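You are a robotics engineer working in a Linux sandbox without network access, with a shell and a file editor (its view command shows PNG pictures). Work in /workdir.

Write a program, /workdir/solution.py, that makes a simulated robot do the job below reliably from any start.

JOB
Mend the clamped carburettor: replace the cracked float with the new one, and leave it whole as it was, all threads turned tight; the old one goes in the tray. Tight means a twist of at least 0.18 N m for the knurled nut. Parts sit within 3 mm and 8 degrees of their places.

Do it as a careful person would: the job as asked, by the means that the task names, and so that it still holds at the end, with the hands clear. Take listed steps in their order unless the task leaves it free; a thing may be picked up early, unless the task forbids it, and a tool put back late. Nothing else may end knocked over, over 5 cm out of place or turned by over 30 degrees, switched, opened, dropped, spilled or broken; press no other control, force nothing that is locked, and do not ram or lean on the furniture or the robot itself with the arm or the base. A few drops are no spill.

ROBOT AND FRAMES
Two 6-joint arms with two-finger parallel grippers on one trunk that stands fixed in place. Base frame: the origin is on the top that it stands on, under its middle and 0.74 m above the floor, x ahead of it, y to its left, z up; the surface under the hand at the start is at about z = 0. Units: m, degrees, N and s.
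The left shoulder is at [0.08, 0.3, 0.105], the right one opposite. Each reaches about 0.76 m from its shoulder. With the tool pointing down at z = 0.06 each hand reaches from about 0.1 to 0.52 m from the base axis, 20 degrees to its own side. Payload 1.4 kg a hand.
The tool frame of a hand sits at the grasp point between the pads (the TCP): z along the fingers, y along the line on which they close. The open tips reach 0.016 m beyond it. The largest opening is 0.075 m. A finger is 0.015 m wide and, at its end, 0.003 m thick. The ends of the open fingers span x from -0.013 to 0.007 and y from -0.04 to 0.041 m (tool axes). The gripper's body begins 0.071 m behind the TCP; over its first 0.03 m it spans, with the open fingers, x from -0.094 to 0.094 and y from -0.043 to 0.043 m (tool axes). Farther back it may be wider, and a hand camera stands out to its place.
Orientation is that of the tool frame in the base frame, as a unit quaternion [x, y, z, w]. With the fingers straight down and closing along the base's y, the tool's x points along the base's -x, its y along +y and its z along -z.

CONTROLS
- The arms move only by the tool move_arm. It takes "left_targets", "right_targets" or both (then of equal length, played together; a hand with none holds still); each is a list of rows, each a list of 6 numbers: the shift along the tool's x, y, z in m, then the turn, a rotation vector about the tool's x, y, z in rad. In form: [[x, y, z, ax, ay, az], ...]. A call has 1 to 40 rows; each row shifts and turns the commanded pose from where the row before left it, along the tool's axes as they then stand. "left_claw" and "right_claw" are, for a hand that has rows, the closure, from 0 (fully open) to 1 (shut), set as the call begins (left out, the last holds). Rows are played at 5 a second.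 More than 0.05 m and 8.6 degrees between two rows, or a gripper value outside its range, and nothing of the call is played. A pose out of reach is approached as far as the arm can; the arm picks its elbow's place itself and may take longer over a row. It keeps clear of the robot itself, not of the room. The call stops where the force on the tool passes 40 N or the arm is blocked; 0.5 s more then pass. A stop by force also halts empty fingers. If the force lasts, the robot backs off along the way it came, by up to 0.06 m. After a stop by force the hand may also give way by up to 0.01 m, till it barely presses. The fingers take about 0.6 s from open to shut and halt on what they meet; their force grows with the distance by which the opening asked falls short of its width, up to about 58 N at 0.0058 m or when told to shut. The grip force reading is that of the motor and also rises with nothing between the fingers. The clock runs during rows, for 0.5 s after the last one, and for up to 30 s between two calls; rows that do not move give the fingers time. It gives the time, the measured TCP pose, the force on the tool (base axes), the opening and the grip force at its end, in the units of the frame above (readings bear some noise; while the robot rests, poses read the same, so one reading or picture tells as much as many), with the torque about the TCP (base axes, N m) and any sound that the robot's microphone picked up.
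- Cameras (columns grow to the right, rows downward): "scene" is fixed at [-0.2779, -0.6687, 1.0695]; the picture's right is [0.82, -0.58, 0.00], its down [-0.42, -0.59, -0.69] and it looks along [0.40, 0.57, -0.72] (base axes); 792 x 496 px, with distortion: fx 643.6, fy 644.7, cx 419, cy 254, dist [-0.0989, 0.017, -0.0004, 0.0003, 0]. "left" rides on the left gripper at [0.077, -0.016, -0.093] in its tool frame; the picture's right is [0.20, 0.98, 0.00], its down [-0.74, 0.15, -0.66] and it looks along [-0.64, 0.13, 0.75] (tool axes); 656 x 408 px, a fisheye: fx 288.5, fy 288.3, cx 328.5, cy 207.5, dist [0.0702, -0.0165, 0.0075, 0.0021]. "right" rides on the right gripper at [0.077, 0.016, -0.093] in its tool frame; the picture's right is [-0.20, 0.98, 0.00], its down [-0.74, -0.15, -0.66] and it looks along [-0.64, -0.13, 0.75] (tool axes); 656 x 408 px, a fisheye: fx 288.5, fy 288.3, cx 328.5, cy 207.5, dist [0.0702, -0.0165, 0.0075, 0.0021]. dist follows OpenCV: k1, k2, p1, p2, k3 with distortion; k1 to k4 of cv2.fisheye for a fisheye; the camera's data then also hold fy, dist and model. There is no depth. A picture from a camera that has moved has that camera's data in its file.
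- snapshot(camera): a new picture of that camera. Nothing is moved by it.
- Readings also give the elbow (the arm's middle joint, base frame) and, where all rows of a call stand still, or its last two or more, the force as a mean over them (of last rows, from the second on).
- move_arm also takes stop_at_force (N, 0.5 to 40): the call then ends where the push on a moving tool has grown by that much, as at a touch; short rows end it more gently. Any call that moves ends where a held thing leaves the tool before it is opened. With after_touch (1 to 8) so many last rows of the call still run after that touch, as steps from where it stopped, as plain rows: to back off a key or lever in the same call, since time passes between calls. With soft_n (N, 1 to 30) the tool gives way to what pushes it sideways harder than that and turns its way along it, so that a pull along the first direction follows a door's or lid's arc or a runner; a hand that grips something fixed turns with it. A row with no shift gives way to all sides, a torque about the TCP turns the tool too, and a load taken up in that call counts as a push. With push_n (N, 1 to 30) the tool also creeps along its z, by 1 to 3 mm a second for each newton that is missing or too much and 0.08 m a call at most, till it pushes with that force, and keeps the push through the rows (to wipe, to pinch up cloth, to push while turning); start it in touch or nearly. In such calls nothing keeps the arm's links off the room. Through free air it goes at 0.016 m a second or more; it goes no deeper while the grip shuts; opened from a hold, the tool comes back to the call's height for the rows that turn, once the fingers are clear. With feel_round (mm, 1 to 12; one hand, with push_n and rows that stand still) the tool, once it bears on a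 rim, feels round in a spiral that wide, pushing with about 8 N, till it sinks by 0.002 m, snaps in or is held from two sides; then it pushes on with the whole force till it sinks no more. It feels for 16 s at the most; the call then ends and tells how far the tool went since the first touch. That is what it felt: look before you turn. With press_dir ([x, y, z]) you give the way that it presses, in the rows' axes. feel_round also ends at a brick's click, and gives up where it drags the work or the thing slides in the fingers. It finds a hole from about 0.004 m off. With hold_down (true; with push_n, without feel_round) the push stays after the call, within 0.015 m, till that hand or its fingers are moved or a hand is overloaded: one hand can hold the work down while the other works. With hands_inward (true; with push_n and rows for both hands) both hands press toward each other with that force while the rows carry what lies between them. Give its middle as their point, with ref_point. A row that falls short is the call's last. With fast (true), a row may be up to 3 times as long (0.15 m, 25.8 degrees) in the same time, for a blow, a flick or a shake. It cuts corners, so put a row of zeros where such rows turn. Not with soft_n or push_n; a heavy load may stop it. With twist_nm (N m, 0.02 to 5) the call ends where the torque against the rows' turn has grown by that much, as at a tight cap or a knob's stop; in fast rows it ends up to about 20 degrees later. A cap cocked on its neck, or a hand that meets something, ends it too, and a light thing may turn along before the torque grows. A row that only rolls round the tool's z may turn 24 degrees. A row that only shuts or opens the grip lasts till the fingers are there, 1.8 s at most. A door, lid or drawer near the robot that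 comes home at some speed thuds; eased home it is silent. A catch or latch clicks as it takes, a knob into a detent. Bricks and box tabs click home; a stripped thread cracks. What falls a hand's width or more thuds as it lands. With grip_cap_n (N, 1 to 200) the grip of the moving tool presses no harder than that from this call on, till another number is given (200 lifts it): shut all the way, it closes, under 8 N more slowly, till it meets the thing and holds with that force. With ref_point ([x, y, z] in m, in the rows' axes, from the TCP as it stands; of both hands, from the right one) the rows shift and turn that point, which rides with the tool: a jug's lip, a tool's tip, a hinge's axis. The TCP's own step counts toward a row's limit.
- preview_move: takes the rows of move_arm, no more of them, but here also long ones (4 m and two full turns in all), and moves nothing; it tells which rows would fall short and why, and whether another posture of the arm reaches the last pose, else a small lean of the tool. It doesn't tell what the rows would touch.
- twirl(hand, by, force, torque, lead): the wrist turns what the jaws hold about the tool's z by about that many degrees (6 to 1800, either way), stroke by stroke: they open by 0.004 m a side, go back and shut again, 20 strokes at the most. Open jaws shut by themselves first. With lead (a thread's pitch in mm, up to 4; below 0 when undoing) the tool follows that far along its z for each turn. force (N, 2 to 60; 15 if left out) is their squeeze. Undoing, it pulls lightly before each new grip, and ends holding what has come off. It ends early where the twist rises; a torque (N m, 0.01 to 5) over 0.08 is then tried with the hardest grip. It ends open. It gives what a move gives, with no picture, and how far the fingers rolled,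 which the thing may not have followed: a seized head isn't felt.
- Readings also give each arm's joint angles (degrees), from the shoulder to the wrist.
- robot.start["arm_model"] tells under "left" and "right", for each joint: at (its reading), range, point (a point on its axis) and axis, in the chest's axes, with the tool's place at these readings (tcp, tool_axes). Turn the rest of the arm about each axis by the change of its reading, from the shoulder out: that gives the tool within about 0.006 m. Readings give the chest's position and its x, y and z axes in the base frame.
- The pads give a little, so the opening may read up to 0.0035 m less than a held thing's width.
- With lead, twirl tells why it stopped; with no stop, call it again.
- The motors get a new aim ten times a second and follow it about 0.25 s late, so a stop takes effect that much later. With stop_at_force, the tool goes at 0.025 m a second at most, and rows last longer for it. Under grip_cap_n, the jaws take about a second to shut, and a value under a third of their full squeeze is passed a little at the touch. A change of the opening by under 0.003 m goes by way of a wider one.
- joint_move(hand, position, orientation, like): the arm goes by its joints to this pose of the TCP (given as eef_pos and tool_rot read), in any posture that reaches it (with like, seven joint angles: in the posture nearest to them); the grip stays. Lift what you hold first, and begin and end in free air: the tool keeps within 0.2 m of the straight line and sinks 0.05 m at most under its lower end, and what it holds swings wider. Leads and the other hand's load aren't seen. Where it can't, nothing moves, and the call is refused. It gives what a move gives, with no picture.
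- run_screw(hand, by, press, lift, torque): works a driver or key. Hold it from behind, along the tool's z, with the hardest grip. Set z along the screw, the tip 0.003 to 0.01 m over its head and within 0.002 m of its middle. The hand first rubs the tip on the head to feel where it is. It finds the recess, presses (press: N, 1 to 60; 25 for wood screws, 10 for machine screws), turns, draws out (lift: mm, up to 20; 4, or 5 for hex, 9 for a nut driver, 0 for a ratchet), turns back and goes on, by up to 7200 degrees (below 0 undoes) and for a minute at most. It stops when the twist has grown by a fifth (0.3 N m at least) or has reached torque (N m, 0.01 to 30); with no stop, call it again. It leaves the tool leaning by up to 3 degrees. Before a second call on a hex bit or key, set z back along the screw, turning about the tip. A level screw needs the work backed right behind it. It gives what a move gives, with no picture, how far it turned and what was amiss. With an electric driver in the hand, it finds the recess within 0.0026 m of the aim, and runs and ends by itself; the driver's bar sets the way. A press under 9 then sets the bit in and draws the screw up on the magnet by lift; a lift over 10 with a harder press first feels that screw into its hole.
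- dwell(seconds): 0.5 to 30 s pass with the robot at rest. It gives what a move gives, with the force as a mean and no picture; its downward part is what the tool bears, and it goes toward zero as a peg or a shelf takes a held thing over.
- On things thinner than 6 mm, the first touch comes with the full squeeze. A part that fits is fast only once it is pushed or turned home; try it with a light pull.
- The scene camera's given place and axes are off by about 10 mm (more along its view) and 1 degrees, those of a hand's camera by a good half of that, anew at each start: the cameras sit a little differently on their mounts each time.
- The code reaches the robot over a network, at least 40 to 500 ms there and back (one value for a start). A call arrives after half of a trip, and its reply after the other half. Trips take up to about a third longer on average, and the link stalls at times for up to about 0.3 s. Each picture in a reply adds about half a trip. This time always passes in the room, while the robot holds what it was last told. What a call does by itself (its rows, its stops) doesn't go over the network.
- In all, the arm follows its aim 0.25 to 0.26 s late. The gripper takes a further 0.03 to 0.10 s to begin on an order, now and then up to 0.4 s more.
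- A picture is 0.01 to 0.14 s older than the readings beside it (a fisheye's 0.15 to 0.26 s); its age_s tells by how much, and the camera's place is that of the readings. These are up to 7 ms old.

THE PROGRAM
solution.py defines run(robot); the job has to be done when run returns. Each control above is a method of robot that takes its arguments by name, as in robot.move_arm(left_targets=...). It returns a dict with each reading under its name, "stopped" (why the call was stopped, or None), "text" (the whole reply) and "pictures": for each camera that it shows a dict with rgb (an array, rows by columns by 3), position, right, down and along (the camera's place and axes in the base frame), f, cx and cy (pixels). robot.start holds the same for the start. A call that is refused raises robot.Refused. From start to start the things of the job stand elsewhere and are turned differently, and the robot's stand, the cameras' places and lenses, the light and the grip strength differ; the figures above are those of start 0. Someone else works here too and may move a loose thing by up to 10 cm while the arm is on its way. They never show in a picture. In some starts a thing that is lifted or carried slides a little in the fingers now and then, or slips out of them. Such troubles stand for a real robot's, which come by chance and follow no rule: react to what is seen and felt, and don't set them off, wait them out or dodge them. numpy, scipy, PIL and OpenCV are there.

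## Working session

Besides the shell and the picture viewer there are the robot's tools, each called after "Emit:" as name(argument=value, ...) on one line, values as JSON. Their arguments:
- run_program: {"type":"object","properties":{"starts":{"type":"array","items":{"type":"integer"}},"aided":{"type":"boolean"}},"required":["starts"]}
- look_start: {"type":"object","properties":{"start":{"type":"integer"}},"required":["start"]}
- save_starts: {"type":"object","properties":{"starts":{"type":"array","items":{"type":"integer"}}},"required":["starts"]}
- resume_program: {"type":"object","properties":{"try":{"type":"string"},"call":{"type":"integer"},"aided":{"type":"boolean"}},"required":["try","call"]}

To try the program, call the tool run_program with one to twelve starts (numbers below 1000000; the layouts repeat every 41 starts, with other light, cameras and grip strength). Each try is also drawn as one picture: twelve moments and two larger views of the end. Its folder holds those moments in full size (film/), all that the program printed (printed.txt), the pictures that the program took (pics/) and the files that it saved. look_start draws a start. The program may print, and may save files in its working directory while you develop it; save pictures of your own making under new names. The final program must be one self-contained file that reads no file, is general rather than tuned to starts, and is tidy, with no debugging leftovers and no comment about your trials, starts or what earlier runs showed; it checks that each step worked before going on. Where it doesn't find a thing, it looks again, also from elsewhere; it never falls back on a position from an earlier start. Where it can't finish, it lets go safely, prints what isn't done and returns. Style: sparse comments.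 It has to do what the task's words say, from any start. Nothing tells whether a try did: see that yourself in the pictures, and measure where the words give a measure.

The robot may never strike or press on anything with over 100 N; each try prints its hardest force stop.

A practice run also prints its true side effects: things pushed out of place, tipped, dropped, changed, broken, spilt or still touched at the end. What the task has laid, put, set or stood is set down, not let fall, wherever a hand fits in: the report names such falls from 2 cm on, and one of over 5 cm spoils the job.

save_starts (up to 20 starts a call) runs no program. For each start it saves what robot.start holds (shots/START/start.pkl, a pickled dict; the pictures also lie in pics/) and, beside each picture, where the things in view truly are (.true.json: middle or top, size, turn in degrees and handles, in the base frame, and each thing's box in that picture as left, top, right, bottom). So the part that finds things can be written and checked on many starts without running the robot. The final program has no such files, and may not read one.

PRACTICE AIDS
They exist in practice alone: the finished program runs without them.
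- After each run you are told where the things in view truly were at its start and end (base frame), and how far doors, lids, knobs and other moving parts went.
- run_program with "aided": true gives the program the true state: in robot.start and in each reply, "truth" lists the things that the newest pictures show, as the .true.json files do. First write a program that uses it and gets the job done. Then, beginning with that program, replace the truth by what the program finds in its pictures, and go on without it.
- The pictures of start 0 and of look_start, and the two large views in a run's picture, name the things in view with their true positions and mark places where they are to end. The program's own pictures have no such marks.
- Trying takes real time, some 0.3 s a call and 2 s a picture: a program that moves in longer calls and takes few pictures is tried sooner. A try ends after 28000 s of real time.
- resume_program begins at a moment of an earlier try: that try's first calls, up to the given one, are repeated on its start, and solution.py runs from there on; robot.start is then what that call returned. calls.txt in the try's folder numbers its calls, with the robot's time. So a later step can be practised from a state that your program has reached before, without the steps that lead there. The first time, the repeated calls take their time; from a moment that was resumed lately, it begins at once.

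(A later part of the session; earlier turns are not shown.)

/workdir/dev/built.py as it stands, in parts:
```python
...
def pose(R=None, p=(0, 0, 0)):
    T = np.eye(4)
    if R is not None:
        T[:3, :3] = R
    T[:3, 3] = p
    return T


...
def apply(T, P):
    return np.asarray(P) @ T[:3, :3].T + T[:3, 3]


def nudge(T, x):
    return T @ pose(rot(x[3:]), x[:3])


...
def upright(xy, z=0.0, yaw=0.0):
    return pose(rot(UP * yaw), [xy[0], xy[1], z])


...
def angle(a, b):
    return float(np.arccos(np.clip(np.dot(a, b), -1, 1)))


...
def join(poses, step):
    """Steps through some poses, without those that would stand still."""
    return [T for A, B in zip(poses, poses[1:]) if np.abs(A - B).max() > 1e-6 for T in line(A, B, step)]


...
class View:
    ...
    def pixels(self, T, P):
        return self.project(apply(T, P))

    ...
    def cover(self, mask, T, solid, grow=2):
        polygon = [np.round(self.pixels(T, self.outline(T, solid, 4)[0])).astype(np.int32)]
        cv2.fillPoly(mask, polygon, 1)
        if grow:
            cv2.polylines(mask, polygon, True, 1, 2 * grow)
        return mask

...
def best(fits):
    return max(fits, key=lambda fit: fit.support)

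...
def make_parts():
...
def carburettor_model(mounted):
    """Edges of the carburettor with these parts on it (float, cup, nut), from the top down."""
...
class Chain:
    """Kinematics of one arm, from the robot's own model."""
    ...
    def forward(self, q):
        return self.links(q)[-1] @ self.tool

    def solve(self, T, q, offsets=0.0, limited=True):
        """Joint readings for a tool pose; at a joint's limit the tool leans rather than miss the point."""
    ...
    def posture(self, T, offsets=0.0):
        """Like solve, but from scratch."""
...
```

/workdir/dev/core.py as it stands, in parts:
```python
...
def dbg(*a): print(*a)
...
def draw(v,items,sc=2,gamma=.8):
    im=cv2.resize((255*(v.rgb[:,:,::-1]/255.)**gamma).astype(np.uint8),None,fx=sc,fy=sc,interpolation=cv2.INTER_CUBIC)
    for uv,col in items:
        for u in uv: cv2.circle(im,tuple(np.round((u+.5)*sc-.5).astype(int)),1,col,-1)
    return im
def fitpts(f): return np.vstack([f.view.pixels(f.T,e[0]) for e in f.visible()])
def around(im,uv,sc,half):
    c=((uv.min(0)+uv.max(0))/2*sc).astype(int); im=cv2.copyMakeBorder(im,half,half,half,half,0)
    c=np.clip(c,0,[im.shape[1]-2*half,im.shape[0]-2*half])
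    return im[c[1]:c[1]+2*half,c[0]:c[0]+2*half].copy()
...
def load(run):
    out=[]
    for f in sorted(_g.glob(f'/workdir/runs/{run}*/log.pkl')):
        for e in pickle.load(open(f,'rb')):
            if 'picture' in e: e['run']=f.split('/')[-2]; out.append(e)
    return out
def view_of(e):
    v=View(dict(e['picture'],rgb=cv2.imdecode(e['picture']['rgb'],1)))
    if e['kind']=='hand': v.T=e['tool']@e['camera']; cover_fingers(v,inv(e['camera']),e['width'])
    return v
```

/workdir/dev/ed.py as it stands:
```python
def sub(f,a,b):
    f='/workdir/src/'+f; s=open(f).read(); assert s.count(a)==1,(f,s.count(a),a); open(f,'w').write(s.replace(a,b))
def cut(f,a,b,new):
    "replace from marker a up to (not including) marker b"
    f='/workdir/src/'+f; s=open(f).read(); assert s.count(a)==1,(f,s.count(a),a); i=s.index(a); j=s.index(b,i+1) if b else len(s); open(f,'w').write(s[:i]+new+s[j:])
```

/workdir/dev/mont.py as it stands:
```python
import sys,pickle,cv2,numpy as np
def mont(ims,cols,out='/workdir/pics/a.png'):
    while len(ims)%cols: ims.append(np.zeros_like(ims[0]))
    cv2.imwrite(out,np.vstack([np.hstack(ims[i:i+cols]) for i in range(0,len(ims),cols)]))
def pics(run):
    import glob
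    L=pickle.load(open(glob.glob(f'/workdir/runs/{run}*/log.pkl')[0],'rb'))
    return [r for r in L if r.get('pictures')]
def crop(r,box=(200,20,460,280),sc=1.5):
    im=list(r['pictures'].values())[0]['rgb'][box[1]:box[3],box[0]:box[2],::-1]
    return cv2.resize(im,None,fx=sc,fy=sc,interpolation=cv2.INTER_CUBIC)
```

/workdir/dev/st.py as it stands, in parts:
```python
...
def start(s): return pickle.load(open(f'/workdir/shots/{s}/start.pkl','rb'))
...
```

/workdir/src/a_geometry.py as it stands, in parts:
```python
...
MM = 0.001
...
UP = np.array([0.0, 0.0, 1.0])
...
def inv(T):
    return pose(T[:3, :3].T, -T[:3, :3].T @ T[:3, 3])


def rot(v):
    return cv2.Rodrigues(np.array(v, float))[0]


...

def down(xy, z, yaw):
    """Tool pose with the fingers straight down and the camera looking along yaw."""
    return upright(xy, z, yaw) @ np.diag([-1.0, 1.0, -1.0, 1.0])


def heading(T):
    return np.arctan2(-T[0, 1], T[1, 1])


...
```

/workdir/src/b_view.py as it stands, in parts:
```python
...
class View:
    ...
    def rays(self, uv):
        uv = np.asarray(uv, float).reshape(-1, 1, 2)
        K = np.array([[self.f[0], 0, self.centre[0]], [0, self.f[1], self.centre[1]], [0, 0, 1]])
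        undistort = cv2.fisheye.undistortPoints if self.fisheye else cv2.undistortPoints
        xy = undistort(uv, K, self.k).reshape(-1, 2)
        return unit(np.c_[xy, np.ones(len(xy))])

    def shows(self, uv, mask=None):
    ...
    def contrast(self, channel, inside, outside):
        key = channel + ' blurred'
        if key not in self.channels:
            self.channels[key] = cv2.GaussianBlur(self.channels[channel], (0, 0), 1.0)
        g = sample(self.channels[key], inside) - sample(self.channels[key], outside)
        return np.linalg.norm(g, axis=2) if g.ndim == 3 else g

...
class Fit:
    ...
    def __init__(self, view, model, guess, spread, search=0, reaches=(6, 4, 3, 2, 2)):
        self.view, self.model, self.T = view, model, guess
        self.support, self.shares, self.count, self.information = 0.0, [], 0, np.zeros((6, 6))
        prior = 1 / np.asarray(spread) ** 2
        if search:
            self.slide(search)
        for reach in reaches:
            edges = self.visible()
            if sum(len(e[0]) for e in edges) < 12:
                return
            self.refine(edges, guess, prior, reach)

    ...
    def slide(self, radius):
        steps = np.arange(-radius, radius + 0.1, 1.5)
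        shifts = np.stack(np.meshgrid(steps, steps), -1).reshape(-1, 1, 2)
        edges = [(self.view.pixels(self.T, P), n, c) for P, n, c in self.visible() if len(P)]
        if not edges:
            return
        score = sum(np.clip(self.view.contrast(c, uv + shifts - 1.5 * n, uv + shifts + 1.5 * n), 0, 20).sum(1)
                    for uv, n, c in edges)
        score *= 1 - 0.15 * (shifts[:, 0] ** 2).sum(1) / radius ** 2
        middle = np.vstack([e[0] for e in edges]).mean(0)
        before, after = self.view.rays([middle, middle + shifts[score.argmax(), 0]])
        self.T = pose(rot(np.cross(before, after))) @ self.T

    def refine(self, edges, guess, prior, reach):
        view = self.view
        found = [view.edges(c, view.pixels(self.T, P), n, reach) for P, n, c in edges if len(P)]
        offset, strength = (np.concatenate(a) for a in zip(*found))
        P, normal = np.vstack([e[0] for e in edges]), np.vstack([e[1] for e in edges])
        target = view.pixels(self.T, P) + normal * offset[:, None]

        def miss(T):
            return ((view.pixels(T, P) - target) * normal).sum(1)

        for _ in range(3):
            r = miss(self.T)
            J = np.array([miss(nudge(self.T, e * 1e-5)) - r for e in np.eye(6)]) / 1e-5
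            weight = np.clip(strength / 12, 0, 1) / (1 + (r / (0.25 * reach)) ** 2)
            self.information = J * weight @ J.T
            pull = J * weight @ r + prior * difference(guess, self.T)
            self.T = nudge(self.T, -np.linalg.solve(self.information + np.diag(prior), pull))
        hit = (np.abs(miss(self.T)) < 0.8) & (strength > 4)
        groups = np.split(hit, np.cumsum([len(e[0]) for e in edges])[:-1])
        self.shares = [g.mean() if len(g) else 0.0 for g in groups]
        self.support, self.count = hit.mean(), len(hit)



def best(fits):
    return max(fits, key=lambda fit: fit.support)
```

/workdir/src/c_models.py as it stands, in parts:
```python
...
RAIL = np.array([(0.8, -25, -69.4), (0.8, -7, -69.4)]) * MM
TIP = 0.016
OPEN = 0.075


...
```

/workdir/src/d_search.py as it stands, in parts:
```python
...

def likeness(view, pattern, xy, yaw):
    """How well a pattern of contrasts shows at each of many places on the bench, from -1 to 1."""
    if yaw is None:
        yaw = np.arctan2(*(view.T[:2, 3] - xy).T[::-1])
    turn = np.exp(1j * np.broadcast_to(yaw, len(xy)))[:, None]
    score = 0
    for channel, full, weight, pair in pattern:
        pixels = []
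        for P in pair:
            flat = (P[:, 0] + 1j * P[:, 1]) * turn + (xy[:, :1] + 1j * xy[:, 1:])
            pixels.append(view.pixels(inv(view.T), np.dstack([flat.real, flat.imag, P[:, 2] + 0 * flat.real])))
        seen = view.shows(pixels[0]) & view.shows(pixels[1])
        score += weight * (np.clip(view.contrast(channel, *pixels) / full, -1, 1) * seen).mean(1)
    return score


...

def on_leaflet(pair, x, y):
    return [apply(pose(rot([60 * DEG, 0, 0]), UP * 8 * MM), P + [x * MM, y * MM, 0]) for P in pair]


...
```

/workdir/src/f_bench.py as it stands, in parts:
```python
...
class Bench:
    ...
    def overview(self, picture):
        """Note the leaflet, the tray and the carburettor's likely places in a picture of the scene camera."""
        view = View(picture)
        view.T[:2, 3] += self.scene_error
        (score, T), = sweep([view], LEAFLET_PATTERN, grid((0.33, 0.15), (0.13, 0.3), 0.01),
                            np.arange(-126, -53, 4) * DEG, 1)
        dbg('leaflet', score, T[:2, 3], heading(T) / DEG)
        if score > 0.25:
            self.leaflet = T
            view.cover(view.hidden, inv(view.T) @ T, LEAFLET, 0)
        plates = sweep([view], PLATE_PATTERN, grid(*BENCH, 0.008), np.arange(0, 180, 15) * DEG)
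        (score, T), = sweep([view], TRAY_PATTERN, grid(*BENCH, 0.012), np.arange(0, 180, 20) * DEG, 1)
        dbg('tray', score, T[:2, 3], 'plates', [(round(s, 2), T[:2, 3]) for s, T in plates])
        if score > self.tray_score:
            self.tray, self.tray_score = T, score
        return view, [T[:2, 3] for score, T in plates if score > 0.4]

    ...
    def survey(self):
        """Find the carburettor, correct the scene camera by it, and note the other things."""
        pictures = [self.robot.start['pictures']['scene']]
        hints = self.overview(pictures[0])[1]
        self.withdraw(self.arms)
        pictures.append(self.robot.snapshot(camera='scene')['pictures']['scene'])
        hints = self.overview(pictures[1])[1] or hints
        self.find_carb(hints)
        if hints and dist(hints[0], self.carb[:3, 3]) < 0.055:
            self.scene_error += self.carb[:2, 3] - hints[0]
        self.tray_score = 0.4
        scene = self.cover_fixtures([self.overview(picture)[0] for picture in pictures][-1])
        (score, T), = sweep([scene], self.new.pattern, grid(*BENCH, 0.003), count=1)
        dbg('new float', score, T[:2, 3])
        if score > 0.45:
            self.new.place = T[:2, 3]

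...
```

```bash
cd /workdir/dev; grep -E '^\[(130|137|155) ' ../runs/018_start6/dbg.txt | cut -c1-200; cat > t19.py <<'E'
from core import *
import sys
# overlay of carb + held fits: t19.py run:call ...
ims=[]; P={p.name:p for p in make_parts()}
for a in sys.argv[1:]:
    run,n=a.split(':'); e=[e for e in load(run) if e['run']==run and e['n']==int(n)][0]
    v=view_of(e); items=[]
    if e['load']:
        part=P[e['load']]
        f=Fit(v,part.model,inv(e['camera'])@e['grip'],[4*MM,.5*MM,4*MM,.3*DEG,DEG,1e-4],9); items.append((fitpts(f),(0,255,0)))
        v.cover(v.hidden,f.T,part.solid,3)
    f=Fit(v,carburettor_model([P[n] for n in e['mounted']]),inv(v.T)@e['carb'],[.01]*3+[3*DEG]*3,12); items.append((fitpts(f),(0,0,255)))
    print(a,f.shares,e['truth'] and [(t['name'],t['centre'],t['tilt']) for t in e['truth'] if t['name'] in('clamped carburettor','knurled nut','float cup')])
    im=draw(v,items,3); im=around(im,fitpts(f),3,330); ims.append(im)
while len(ims)%2: ims.append(ims[0]*0)
cv2.imwrite('/tmp/m.png',np.vstack([np.hstack(ims[i:i+2]) for i in range(0,len(ims),2)]))
E
python t19.py 018_start6:130 018_start6:149 018_start35:136 018_start35:47
```

```text
[130 349]   truth new[150, 39, 66] float[150, 37, 66] knurl[145, 41, 119] crack[176, -132, 4] tray[174, -133, 0]
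[130 349] grip nut [0.92] [-1.48  0.17 22.23] [ 1.58  0.17 -1.74  0.01  2.85  0.  ]
[130 349] carb fit 2 0.77 [0.08 0.57 0.94] 307
[130 349] sight left moved [-1.02  3.39  0.05] offsets [ 0.84  1.51 -0.77  1.06 -0.78  2.55]
[130 349]   HELD ERR nut tool axes [-4.38 -0.7   0.97]
[137 370]   truth new[150, 39, 66] float[150, 37, 66] knurl[145, 37, 117]T7 crack[176, -132, 4] tray[174, -133, 0]
[137 370] grip nut [0.86] [-0.73  0.08 21.86] [-0.75 -0.09  0.37  0.07 -2.97 -0.  ]
[137 370] carb fit 2 0.75 [0.   0.52 0.92] 293
[137 370] sight left moved [-0.53  2.46 -0.91] offsets [ 0.48  0.05  0.98 -0.23 -1.18  2.2 ]
[137 370]   HELD ERR nut tool axes [-4.45  0.67 -0.21]
[155 429]   truth new[150, 39, 66] float[150, 37, 66] knurl[144, 33, 120]T7 crack[176, -132, 4] tray[174, -133, 0]
[155 429] grip nut [1.] [-0.83  0.07 21.91] [ 0.   -0.04  0.   -0.03 -2.93 -0.  ]
[155 429] carb fit 2 0.8 [0.   0.62 0.92] 285
[155 429] sight left moved [-0.33 -0.24  0.07] offsets [-0.08 -0.8   2.14 -1.15 -1.83  1.56]
[155 429]   HELD ERR nut tool axes [-5.47  2.6   1.08]
018_start6:130 [np.float64(0.08333333333333333), np.float64(0.5535714285714286), np.float64(0.9395604395604396)] [('clamped carburettor', [0.15, 0.038, 0.053], 0), ('float cup', [0.15, 0.037, 0.083], 0), ('knurled nut', [0.145, 0.041, 0.127], 1)]
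018_start6:149 [np.float64(0.0), np.float64(0.6454545454545455), np.float64(0.9157303370786517)] [('clamped carburettor', [0.15, 0.038, 0.053], 0), ('float cup', [0.15, 0.037, 0.083], 0), ('knurled nut', [0.145, 0.034, 0.129], 7)]
018_start35:136 [np.float64(0.75), np.float64(0.9074074074074074), np.float64(0.9945652173913043)] [('clamped carburettor', [0.091, 0.145, 0.053], 0), ('float cup', [0.092, 0.144, 0.083], 0), ('knurled nut', [0.092, 0.145, 0.129], 179)]
018_start35:47 [np.float64(0.8947368421052632), np.float64(0.8715596330275229), np.float64(0.9945054945054945)] [('clamped carburettor', [0.091, 0.145, 0.053], 0), ('float cup', [0.091, 0.144, 0.083], 0), ('knurled nut', [0.093, 0.146, 0.133], 3)]
```

View /tmp/m.png

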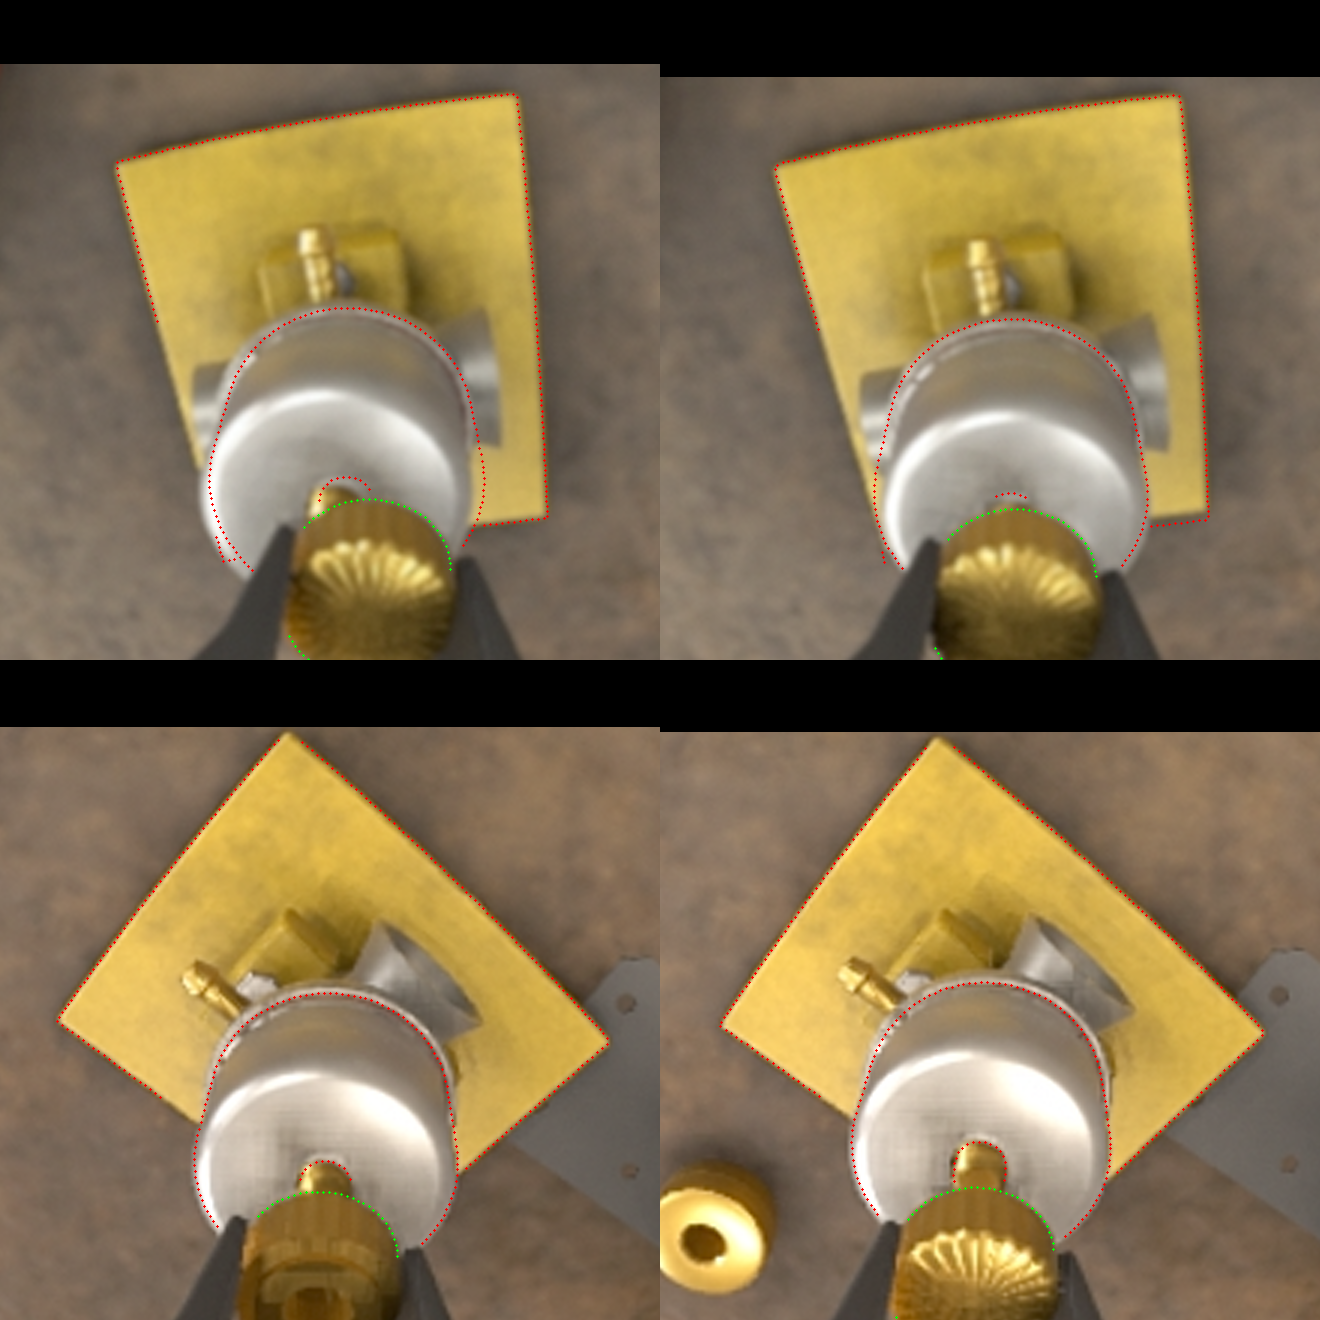

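```bash
cd /workdir/dev; nproc; cat > t20.py <<'E'
from core import *
import sys, time
from multiprocessing import Pool
P={p.name:p for p in make_parts()}
NAME={'nut':'knurled nut','cup':'float cup'}
def one(e):
    v=view_of(e); part=P[e['load']]
    f=Fit(v,part.model,inv(e['camera'])@e['grip'],[4*MM,.5*MM,4*MM,.3*DEG,DEG,1e-4],9)
    G=f.T if f.support>.35 else inv(e['camera'])@e['grip']
    v.cover(v.hidden,G,part.solid,3)
    tr={t['name']:t for t in e['truth']}; t=tr.get(NAME.get(part.name,part.name))
    if not t or 'clamped carburettor' not in tr: return
    want=np.array(t['centre'])-[*tr['clamped carburettor']['centre'][:2],0]
    model=carburettor_model([P[n] for n in e['mounted']]); sp=[.01]*3+[3*DEG]*3
    t0=time.time(); f0=Fit(v,model,inv(v.T)@e['carb'],sp,12); t1=time.time()
    fs=[f0]+[Fit(v,model,nudge(f0.T,np.r_[0,0,0,a*DEG,b*DEG,0]),sp,0,(4,3,2,2)) for a,b in((0,0),(2,0),(-2,0),(0,2),(0,-2))]
    t2=time.time()
    def err(f):
        C=e['carb']; T=C@inv(f.T)@G
        return ((apply(T,UP*part.height/2)-C[:3,3]-want)@e['tool'][:3,:3]*1000)
    b=best(fs); b2=max(fs,key=lambda f:np.mean(f.shares)+f.support)
    return e['run'],e['n'],part.name,err(f0),err(b),err(b2),np.array(f0.shares),np.array(b2.shares),t1-t0,t2-t1
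E_=[e for r in sys.argv[1:] for e in load(r) if e['kind']=='hand' and e['load'] and e['caller']=='sight' and e['truth']]
with Pool(6) as p: R=[r for r in p.map(one,E_) if r]
for r in R:
    if max(np.hypot(*r[k][:2]) for k in (3,4,5))>2.5: print(*r[:8])
for n in P:
    for k in (3,4,5):
        A=np.array([r[k] for r in R if r[2]==n]); print(n,k,len(A),'mean',np.median(A,0),'sd',A.std(0))
print(np.mean([r[8] for r in R]),np.mean([r[9] for r in R]))
E
OMP_NUM_THREADS=1 python t20.py 018 017 020; python - <<'E'
import pickle,numpy as np
s=pickle.load(open('/workdir/shots/0/start.pkl','rb')); m=s['arm_model']['left']
for k in m: print(k,m[k])
E
```

```text
2
018_start11 48 nut [3.32 0.18 2.32] [ 0.48 -0.7   1.94] [ 0.48 -0.7   1.94] [0.36 0.58 1.  ] [0.5  0.82 0.99]
018_start21 112 cup [-2.7  -1.06  2.02] [-2.69 -1.06  2.02] [-2.69 -1.06  2.02] [0.   1.   0.99] [0. 1. 1.]
018_start6 130 nut [-4.41 -0.62  1.7 ] [-1.8   1.14  1.89] [-1.92  1.42  2.06] [0.08 0.55 0.94] [1.   0.86 0.93]
018_start6 137 nut [-3.53  0.44  2.18] [-1.53 -0.3   1.74] [-1.53 -0.3   1.74] [0.   0.4  0.94] [0.   0.86 0.97]
018_start6 143 nut [-5.06  1.19  2.25] [-1.6   0.53  1.31] [-1.6   0.53  1.31] [0.   0.48 0.92] [0.   0.81 0.94]
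018_start6 149 nut [-5.75  2.25  3.15] [-2.1   0.12  1.56] [-2.1   0.12  1.56] [0.   0.65 0.92] [0.   0.74 0.94]
018_start6 155 nut [-5.44  2.59  2.66] [-1.66  0.17  1.09] [-1.66  0.17  1.09] [0.   0.64 0.91] [0.   0.76 0.95]
017_start1 48 nut [-2.57  0.61  2.62] [-2.6   0.64  2.67] [-2.6   0.64  2.67] [0.85 0.88 0.92] [0.85 0.9  0.91]
017_start17 48 nut [ 2.57 -0.35  1.63] [-0.46 -0.85  1.23] [-0.46 -0.85  1.23] [0.   0.54 0.99] [0.5  0.91 0.99]
017_start17 59 cup [-2.82  0.09  3.11] [-2.82  0.09  3.11] [-2.82  0.09  3.11] [0.   0.92 1.  ] [0.   0.92 1.  ]
nut 3 53 mean [-0.88  0.12  1.44] sd [1.77 0.8  0.71]
nut 4 53 mean [-0.88  0.17  1.31] sd [1.09 0.77 0.64]
nut 5 53 mean [-1.25  0.17  1.37] sd [0.97 0.77 0.66]
cup 3 61 mean [-1.15  0.12  0.93] sd [0.69 0.39 2.51]
cup 4 61 mean [-1.15  0.12  0.94] sd [0.69 0.39 2.51]
cup 5 61 mean [-1.13  0.12  0.94] sd [0.69 0.39 2.51]
cracked float 3 23 mean [-0.63 -0.03  0.29] sd [0.57 0.39 0.46]
cracked float 4 23 mean [-0.63 -0.03  0.31] sd [0.57 0.39 0.46]
cracked float 5 23 mean [-0.63 -0.03  0.31] sd [0.57 0.39 0.46]
new float 3 20 mean [-0.64  0.06  0.09] sd [0.52 0.42 0.5 ]
new float 4 20 mean [-0.65  0.07  0.09] sd [0.52 0.42 0.5 ]
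new float 5 20 mean [-0.65  0.07  0.08] sd [0.52 0.42 0.5 ]
0.07166209342373404 0.212806492094781
at [0.76, 3.65, 0.0, 99.99, 75.38, 88.95, 1.21]
range [[-148.0, 173.0], [-88.0, 118.0], [0.0, 0.0], [2.0, 175.0], [-88.0, 88.0], [2.0, 178.0], [-118.0, 118.0]]
point [[0.06, 0.3, -0.0409], [0.08, 0.2997, 0.0], [0.08, 0.2997, 0.0], [0.0968, 0.2995, 0.2635], [0.349, 0.2962, 0.264], [0.3898, 0.2956, 0.1907], [0.3509, 0.2955, 0.1548]]
axis [[0.0, 0.0, -1.0], [0.0132, 0.9999, 0.0], [0.0, 0.0, 0.0], [0.0132, 0.9999, 0.0], [0.0132, 0.9999, 0.0], [0.9998, -0.0132, 0.0171], [-0.0168, 0.0185, 0.9997]]
slides [False, False, False, False, False, False, False]
tcp [0.3091, 0.2927, 0.0231]
tool_axes [[-0.9998, -0.008, -0.0167], [-0.0077, 0.9998, -0.0186], [0.0168, -0.0185, -0.9997]]
```

```bash
cd /workdir/dev; cat > t21.py <<'E'
from core import *
import sys
# crops round the true nut: t21.py name run:call ...
ims=[]
for a in sys.argv[2:]:
    run,n=a.split(':'); e=[e for e in load(run) if e['run']==run and e['n']==int(n)][0]
    v=view_of(e); t=[t for t in e['truth'] if t['name']==sys.argv[1]][0]
    if not ims: print(t)
    uv=v.pixels(inv(v.T),np.array([t['centre']])); im=around(draw(v,[],4),uv,4,210); cv2.putText(im,a,(5,20),0,.6,(0,0,255),2); ims.append(im)
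while len(ims)%3: ims.append(ims[0]*0)
cv2.imwrite('/tmp/m.png',np.vstack([np.hstack(ims[i:i+3]) for i in range(0,len(ims),3)]))
E
python t21.py 'knurled nut' 018_start35:118 018_start35:120 018_start35:129 018_start35:131 018_start10:55 018_start10:57 018_start10:68 018_start10:74 018_start15:164
```

```text
{'name': 'knurled nut', 'centre': [0.151, -0.004, 0.008], 'size': [0.026, 0.026, 0.015], 'yaw': -10.0, 'tilt': 0, 'foot_top_z': [0.0, 0.015]}
```

View /tmp/m.png

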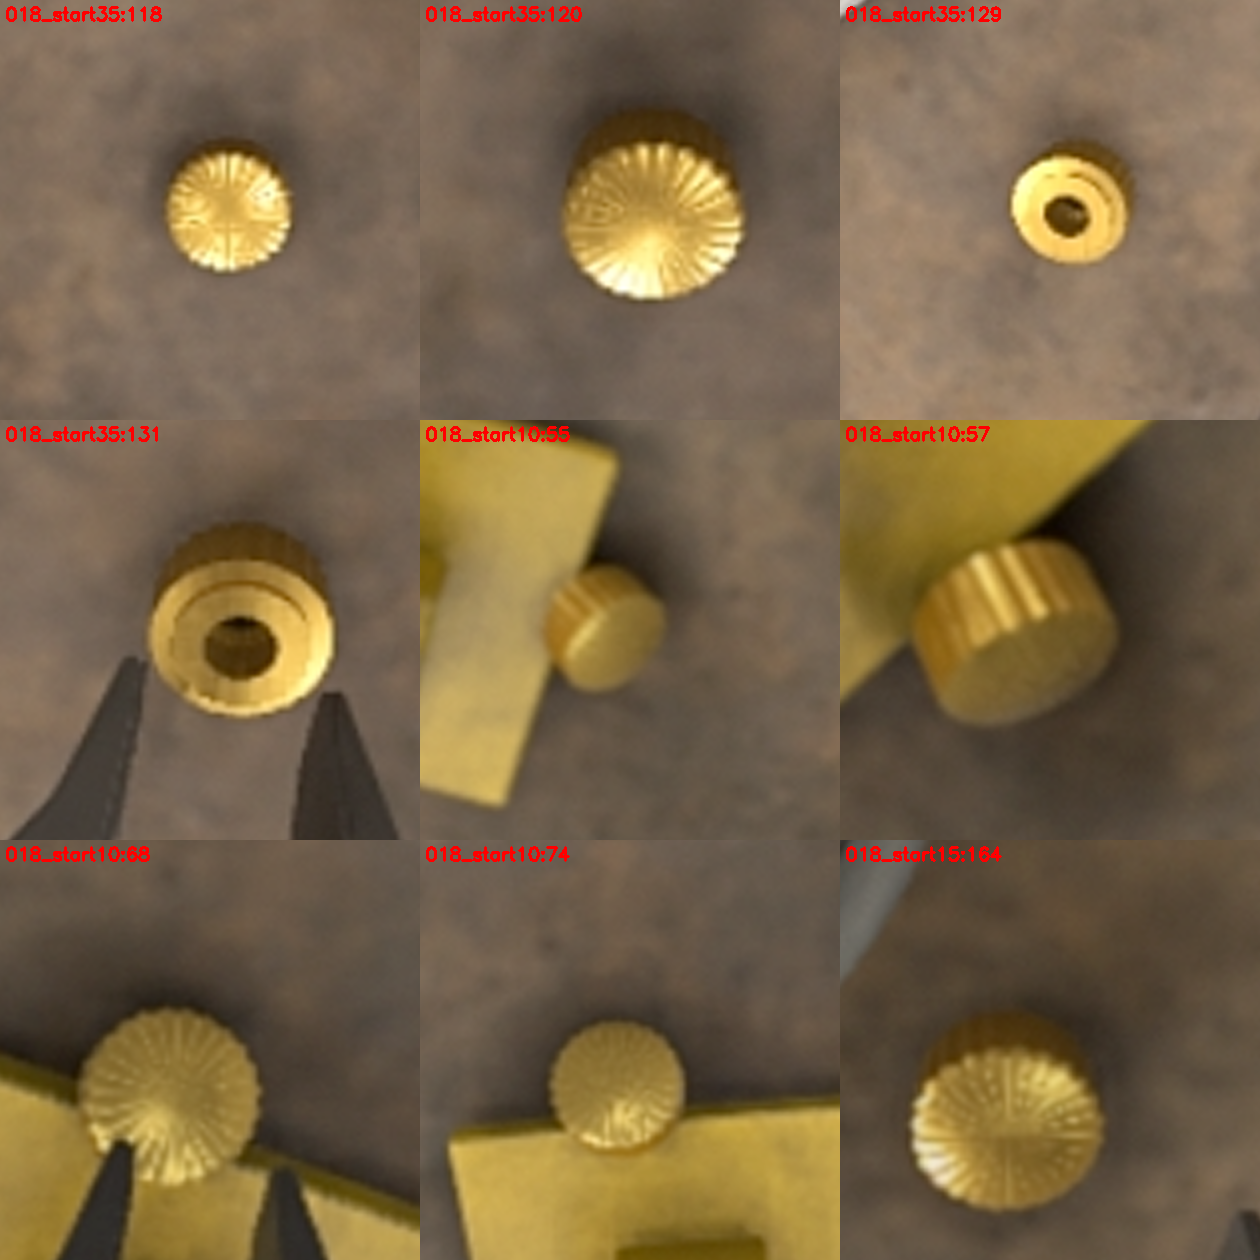

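```bash
cd /workdir/dev; python - <<'E'
import glob,re,numpy as np
G={}
for f in sorted(glob.glob('/workdir/runs/01[78]_*/dbg.txt')+glob.glob('/workdir/runs/020_*/dbg.txt')):
    for l in open(f):
        m=re.match(r'\[(\d+) \d+\] gauge (\D+) ([\d.]+) (\d+) \[(.*)\] ?([-\d.]*)',l)
        if m: G.setdefault(m[2],[]).append((float(m[3]),float(m[6] or 'nan'),f.split('/')[-2],m[1]))
        m=re.match(r'\[(\d+) \d+\] grip (\D+) \[([^\]]*)\] \[([^\]]*)\] \[([^\]]*)\]',l)
        if m: G.setdefault('grip '+m[2],[]).append((float(m[3].split()[0]),float(m[5].split()[2]),f.split('/')[-2],m[1]))
for k,v in G.items(): print(k,len(v),sorted(v)[:5],'median',np.median([x[0] for x in v]))
E
cat > t22.py <<'E'
from core import *
s=pickle.load(open('/workdir/shots/0/start.pkl','rb')); c=Chain(s,'left')
for r in (.16,.2,.25,.3,.35):
  for turn in (0,45,90):
    out=[]
    for tilt in (-38,0,38):
        T=upright(c.base+[r,0],.02,turn*DEG)@pose(rot([0,-tilt*DEG,0]))@np.diag([-1.,1,-1,1]); q=c.posture(T); F=c.forward(q)
        out.append('%s lean %.0f'%(np.round(q/DEG).astype(int),angle(F[:3,2],T[:3,2])/DEG))
    print(r,turn,' | '.join(out))
E
python t22.py
```

```text
nut 86 [(0.208, nan, '017_start10', '84'), (0.25, nan, '017_start10', '69'), (0.314, nan, '017_start10', '59'), (0.315, nan, '017_start10', '64'), (0.353, nan, '017_start10', '74')] median 0.8875
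grip nut 77 [(0.79, -0.89, '017_start7', '123'), (0.81, 0.62, '017_start8', '49'), (0.83, 2.42, '018_start32', '48'), (0.86, -1.58, '018_start35', '136'), (0.86, 0.37, '018_start6', '137')] median 0.95
cup 60 [(0.594, nan, '017_start7', '187'), (0.617, nan, '017_start1', '199'), (0.684, 0.668, '018_start18', '195'), (0.701, nan, '017_start9', '183'), (0.714, 0.714, '018_start2', '54')] median 0.865
grip cup 84 [(0.29, -1.69, '018_start35', '59'), (0.5, -1.37, '017_start27', '60'), (0.54, -1.0, '018_start35', '61'), (0.56, -1.13, '017_start9', '61'), (0.58, -0.24, '018_start11', '106')] median 0.74
cracked float 23 [(0.639, nan, '017_start2', '65'), (0.716, 0.716, '018_start2', '66'), (0.743, nan, '017_start8', '65'), (0.784, nan, '017_start7', '66'), (0.793, nan, '017_start3', '68')] median 0.836
grip cracked float 111 [(0.72, 0.45, '017_start8', '81'), (0.74, -0.07, '017_start1', '75'), (0.75, -0.83, '018_start8', '76'), (0.75, -0.68, '017_start33', '73'), (0.76, -0.36, '017_start17', '72')] median 0.87
grip new float 20 [(0.85, -2.34, '018_start21', '93'), (0.86, -1.68, '018_start11', '90'), (0.88, -0.52, '017_start7', '88'), (0.89, -0.58, '018_start8', '90'), (0.91, -1.5, '017_start9', '88')] median 0.93
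new float 20 [(0.607, nan, '017_start33', '93'), (0.615, 0.615, '018_start21', '102'), (0.629, 0.629, '018_start8', '97'), (0.63, nan, '017_start27', '112'), (0.658, 0.658, '018_start3', '118')] median 0.723
0.16 0 [  0  28 114  76  90   0] lean 0 | [  0 -10 138  52  90   0] lean 0 | [  0 -59 164  37  90   0] lean 0
0.16 45 [-21  23 121  71  75  20] lean 0 | [ -9 -12 140  52  90  36] lean 0 | [ 23 -38 156  45 125  63] lean 0
0.16 90 [-41   9 138  59  62  43] lean 0 | [-15 -20 145  54  90  75] lean 0 | [ 22 -12 142  65 124 115] lean 1
0.2 0 [  0  35 102  81  90   0] lean 0 | [  0  -1 130  51  90   0] lean 0 | [  0 -42 161  23  90   0] lean 0
0.2 45 [-18  30 110  75  74  22] lean 0 | [ -8  -3 132  51  90  37] lean 0 | [ 17 -27 152  35 123  56] lean 0
0.2 90 [-34  14 132  58  59  49] lean 0 | [-12 -10 138  52  90  78] lean 0 | [ 19  -3 135  62 126 113] lean 0
0.25 0 [ 0 42 88 86 90  0] lean 3 | [  0  10 119  52  90   0] lean 0 | [  0 -25 154  13  90   0] lean 0
0.25 45 [-16  38  96  80  72  24] lean 0 | [ -6   7 121  51  90  39] lean 0 | [ 13 -14 145  27 122  52] lean 0
0.25 90 [-29  21 122  58  57  55] lean 0 | [-10   1 128  51  90  80] lean 0 | [ 15   7 125  60 126 109] lean 0
0.3 0 [ 0 45 76 86 90  0] lean 11 | [  0  20 106  55  90   0] lean 0 | [  0 -11 145   8  90   0] lean 0
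0.3 45 [-14  46  80  86  71  26] lean 2 | [ -5  18 109  54  90  40] lean 0 | [ 11  -3 136  23 121  49] lean 0
0.3 90 [-25  28 110  60  56  60] lean 0 | [ -8  12 116  52  90  82] lean 0 | [ 13  16 113  61 127 106] lean 0
0.35 0 [ 0 50 64 86 90  0] lean 19 | [ 0 30 90 59 90  0] lean 0 | [  0   0 135   7  90   0] lean 0
0.35 45 [-13  51  68  86  69  30] lean 9 | [-5 28 94 58 90 40] lean 0 | [  9   7 125  23 120  47] lean 0
0.35 90 [-21  36  97  63  55  64] lean 0 | [ -7  22 103  55  90  83] lean 0 | [ 11  25 100  63 127 104] lean 0
```

```bash
cd /workdir; cp -r src /tmp/src_v18; cp -r src dev/src_v18; cd dev; python - <<'E'
from ed import *
# ---- geometry
cut('a_geometry.py','def down(xy','def heading','''def down(xy, z, yaw, tilt=0.0):
    """Tool pose with the fingers down and the camera looking along yaw; a tilt swings the fingers that way."""
    return upright(xy, z, yaw) @ pose(rot([0, np.pi - tilt, 0]))


def backed(T, distance):
    return T @ pose(None, -UP * distance)


def pointing(yaw, lean=np.pi / 2):
    return np.array([np.cos(yaw) * np.sin(lean), np.sin(yaw) * np.sin(lean), np.cos(lean)])


def leaning(axis, yaw):
    """How far an axis leans from upright towards a heading."""
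    return np.arctan2(axis @ pointing(yaw), axis[2])


''')
# ---- fit
sub('b_view.py',"self.support, self.shares, self.count, self.information = 0.0, [], 0, np.zeros((6, 6))","self.support, self.shares, self.count, self.contrast = 0.0, [], 0, 0.0")
sub('b_view.py',"""        middle = np.vstack([e[0] for e in edges]).mean(0)
        before, after = self.view.rays([middle, middle + shifts[score.argmax(), 0]])
""","""        uv = np.vstack([e[0] for e in edges])
        self.contrast = score.max() / max(len(uv), 25)
        before, after = self.view.rays([uv.mean(0), uv.mean(0) + shifts[score.argmax(), 0]])
""")
sub('b_view.py',"""            self.information = J * weight @ J.T
""","")
sub('b_view.py',"np.linalg.solve(self.information + np.diag(prior), pull)","np.linalg.solve(J * weight @ J.T + np.diag(prior), pull)")
sub('b_view.py',"""


def best(fits):
    return max(fits, key=lambda fit: fit.support)
""","""

def best(fits):
    return max(fits, key=lambda fit: fit.support)

""")
sub('c_models.py',"TIP = 0.016\n","TIP = 0.016\nTIP_CORNERS = np.array([(-7, 0, 15), (7, 0, 16)]) * MM\n")
# ---- search
cut('d_search.py','def likeness','def on_leaflet','''def likeness(view, pattern, xy, yaw, floor):
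    """How well a pattern of contrasts shows at each of many places on a floor, from -1 to 1."""
    if yaw is None:
        yaw = np.arctan2(*(view.T[:2, 3] - xy).T[::-1])
    turn = np.exp(1j * np.broadcast_to(yaw, len(xy)))[:, None]
    score = 0
    for channel, full, weight, pair in pattern:
        pixels = []
        for P in pair:
            flat = (P[:, 0] + 1j * P[:, 1]) * turn + (xy[:, :1] + 1j * xy[:, 1:])
            z = np.broadcast_to(P[:, 2] + floor, flat.shape)
            pixels.append(view.pixels(inv(view.T), np.dstack([flat.real, flat.imag, z])))
        seen = view.shows(pixels[0]) & view.shows(pixels[1])
        score += weight * (np.clip(view.contrast(channel, *pixels) / full, -1, 1) * seen).mean(1)
    return score


def sweep(view, pattern, places, yaws=(None,), count=3, floor=0.0):
    """The best few (score, pose) of a pattern among the places."""
    chunks = np.array_split(places, 1 + len(places) // 4000)
    score = np.array([np.concatenate([likeness(view, pattern, xy, yaw, floor) for xy in chunks]) for yaw in yaws])
    top, which, found = score.max(0), score.argmax(0), []
    for _ in range(count):
        i = top.argmax()
        found.append((top[i], upright(places[i], floor, yaws[which[i]] or 0)))
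        top[np.linalg.norm(places - places[i], axis=1) < 0.025] = -1
    return found


''')
E
sed -i 's/sweep(\[view\], /sweep(view, /; s/sweep(\[scene\], /sweep(scene, /' ../src/f_bench.py; grep -n 'sweep(' ../src/*.py | cut -c1-120; python t21.py 'cracked float' 018_start35:66 018_start35:80 018_start15:112 018_start6:81 018_start2:80 018_start8:66 2>&1 | tail -1; grep -l 'T[0-9][0-9]' ../runs/017*/dbg.txt; grep -E 'truth.*T(1[0-9][0-9]|[2-9][0-9])' ../runs/017*/dbg.txt | cut -c1-190 | head -20
```

```text
../src/d_search.py:42:def sweep(view, pattern, places, yaws=(None,), count=3, floor=0.0):
../src/f_bench.py:101:        (score, T), = sweep(view, LEAFLET_PATTERN, grid((0.33, 0.15), (0.13, 0.3), 0.01),
../src/f_bench.py:107:        plates = sweep(view, PLATE_PATTERN, grid(*BENCH, 0.008), np.arange(0, 180, 15) * DEG)
../src/f_bench.py:108:        (score, T), = sweep(view, TRAY_PATTERN, grid(*BENCH, 0.012), np.arange(0, 180, 20) * DEG, 
../src/f_bench.py:154:        for score, T in sweep(view, PLATE_PATTERN, grid(centre, half, 0.006), np.arange(0, 180, 7.
../src/f_bench.py:192:        (score, T), = sweep(scene, self.new.pattern, grid(*BENCH, 0.003), count=1)
../src/f_bench.py:246:        for score, T in sweep(view, part.pattern, grid(centre, half, 0.002), count=4):
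../src/f_bench.py:262:        hints += [T[:2, 3] for score, T in sweep(scene, part.pattern, grid(*BENCH, 0.003), count=2
../src/f_bench.py:276:        (score, T), = sweep(view, TRAY_PATTERN, grid(arm.tool[:2, 3], 0.15, 0.006), np.arange(0, 1
IndexError: list index out of range
../runs/017_start10/dbg.txt
../runs/017_start3/dbg.txt
../runs/017_start35/dbg.txt
../runs/017_start10/dbg.txt:[84 173]   truth new[246, 175, 0] float[232, 8, 66] knurl[320, -4, -1]T151 tray[185, -180, 0]
../runs/017_start35/dbg.txt:[93 245]   truth new[196, 103, 0] float[220, 237, 0] knurl[152, -4, 0] crack[281, 436, 0]T180 tray[247, -124, 0]
../runs/017_start35/dbg.txt:[96 253]   truth new[196, 103, 0] float[220, 237, 0] knurl[152, -4, 0] crack[281, 436, 0]T180 tray[247, -124, 0]
../runs/017_start35/dbg.txt:[98 260]   truth new[196, 103, 0] float[220, 237, 0] knurl[152, -4, 0] crack[281, 436, 0]T180 tray[247, -124, 0]
../runs/017_start35/dbg.txt:[103 275]   truth new[196, 103, 0] float[220, 237, 0] knurl[152, -4, 0] crack[188, 6, 127]T178 tray[247, -124, 0]
../runs/017_start35/dbg.txt:[107 286]   truth new[196, 103, 0] float[220, 237, 0] knurl[152, -4, 0] crack[186, 405, 125]T178 tray[247, -124, 0]
../runs/017_start35/dbg.txt:[110 298]   truth new[196, 103, 0] float[220, 237, 0] knurl[152, -4, 0] crack[188, 5, 127]T178 tray[247, -124, 0]
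../runs/017_start35/dbg.txt:[114 310]   truth new[196, 103, 0] float[220, 237, 0] knurl[152, -4, 0] crack[187, 406, 127]T178 tray[247, -124, 0]
../runs/017_start35/dbg.txt:[117 321]   truth new[196, 103, 0] float[220, 237, 0] knurl[152, -4, 0] crack[189, 6, 126]T178 tray[247, -124, 0]
../runs/017_start35/dbg.txt:[121 333]   truth new[196, 103, 0] float[220, 237, 0] knurl[152, -4, 0] crack[186, 406, 125]T178 tray[247, -124, 0]
../runs/017_start35/dbg.txt:[124 344]   truth new[196, 103, 0] float[220, 237, 0] knurl[152, -4, 0] crack[190, 3, 124]T178 tray[247, -124, 0]
../runs/017_start35/dbg.txt:[128 356]   truth new[196, 103, 0] float[220, 237, 0] knurl[152, -4, 0] crack[186, 404, 123]T177 tray[247, -124, 0]
../runs/017_start35/dbg.txt:[131 367]   truth new[196, 103, 0] float[220, 237, 0] knurl[152, -4, 0] crack[190, 6, 121]T174 tray[247, -124, 0]
../runs/017_start35/dbg.txt:[135 379]   truth new[196, 103, 0] float[220, 237, 0] knurl[152, -4, 0] crack[186, 405, 119]T175 tray[247, -124, 0]
```

```bash
cd /workdir/dev; python t21.py 'cracked float' 018_start35:66 018_start35:80 017_start35:93 017_start35:96 017_start35:98 018_start2:66 2>&1 | tail -1; python - <<'E'
from core import *
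for e in load('017_start10')+load('018_start10'):
    if e['n'] in (84,55): print([t for t in e['truth'] if t['name']=='knurled nut'])
E
```

```text
{'name': 'cracked float', 'centre': [0.091, 0.144, 0.077], 'size': [0.041, 0.041, 0.022], 'yaw': -98.0, 'tilt': 0, 'foot_top_z': [0.066, 0.088]}
[{'name': 'knurled nut', 'centre': [0.32, -0.004, 0.013], 'size': [0.026, 0.026, 0.015], 'yaw': -172.0, 'tilt': 151, 'foot_top_z': [-0.001, 0.026]}]
[{'name': 'knurled nut', 'centre': [0.177, 0.051, 0.014], 'size': [0.026, 0.026, 0.015], 'yaw': 161.0, 'tilt': 35, 'foot_top_z': [-0.003, 0.03]}]
[{'name': 'knurled nut', 'centre': [0.177, 0.051, 0.014], 'size': [0.026, 0.026, 0.015], 'yaw': 161.0, 'tilt': 35, 'foot_top_z': [-0.003, 0.03]}]
```

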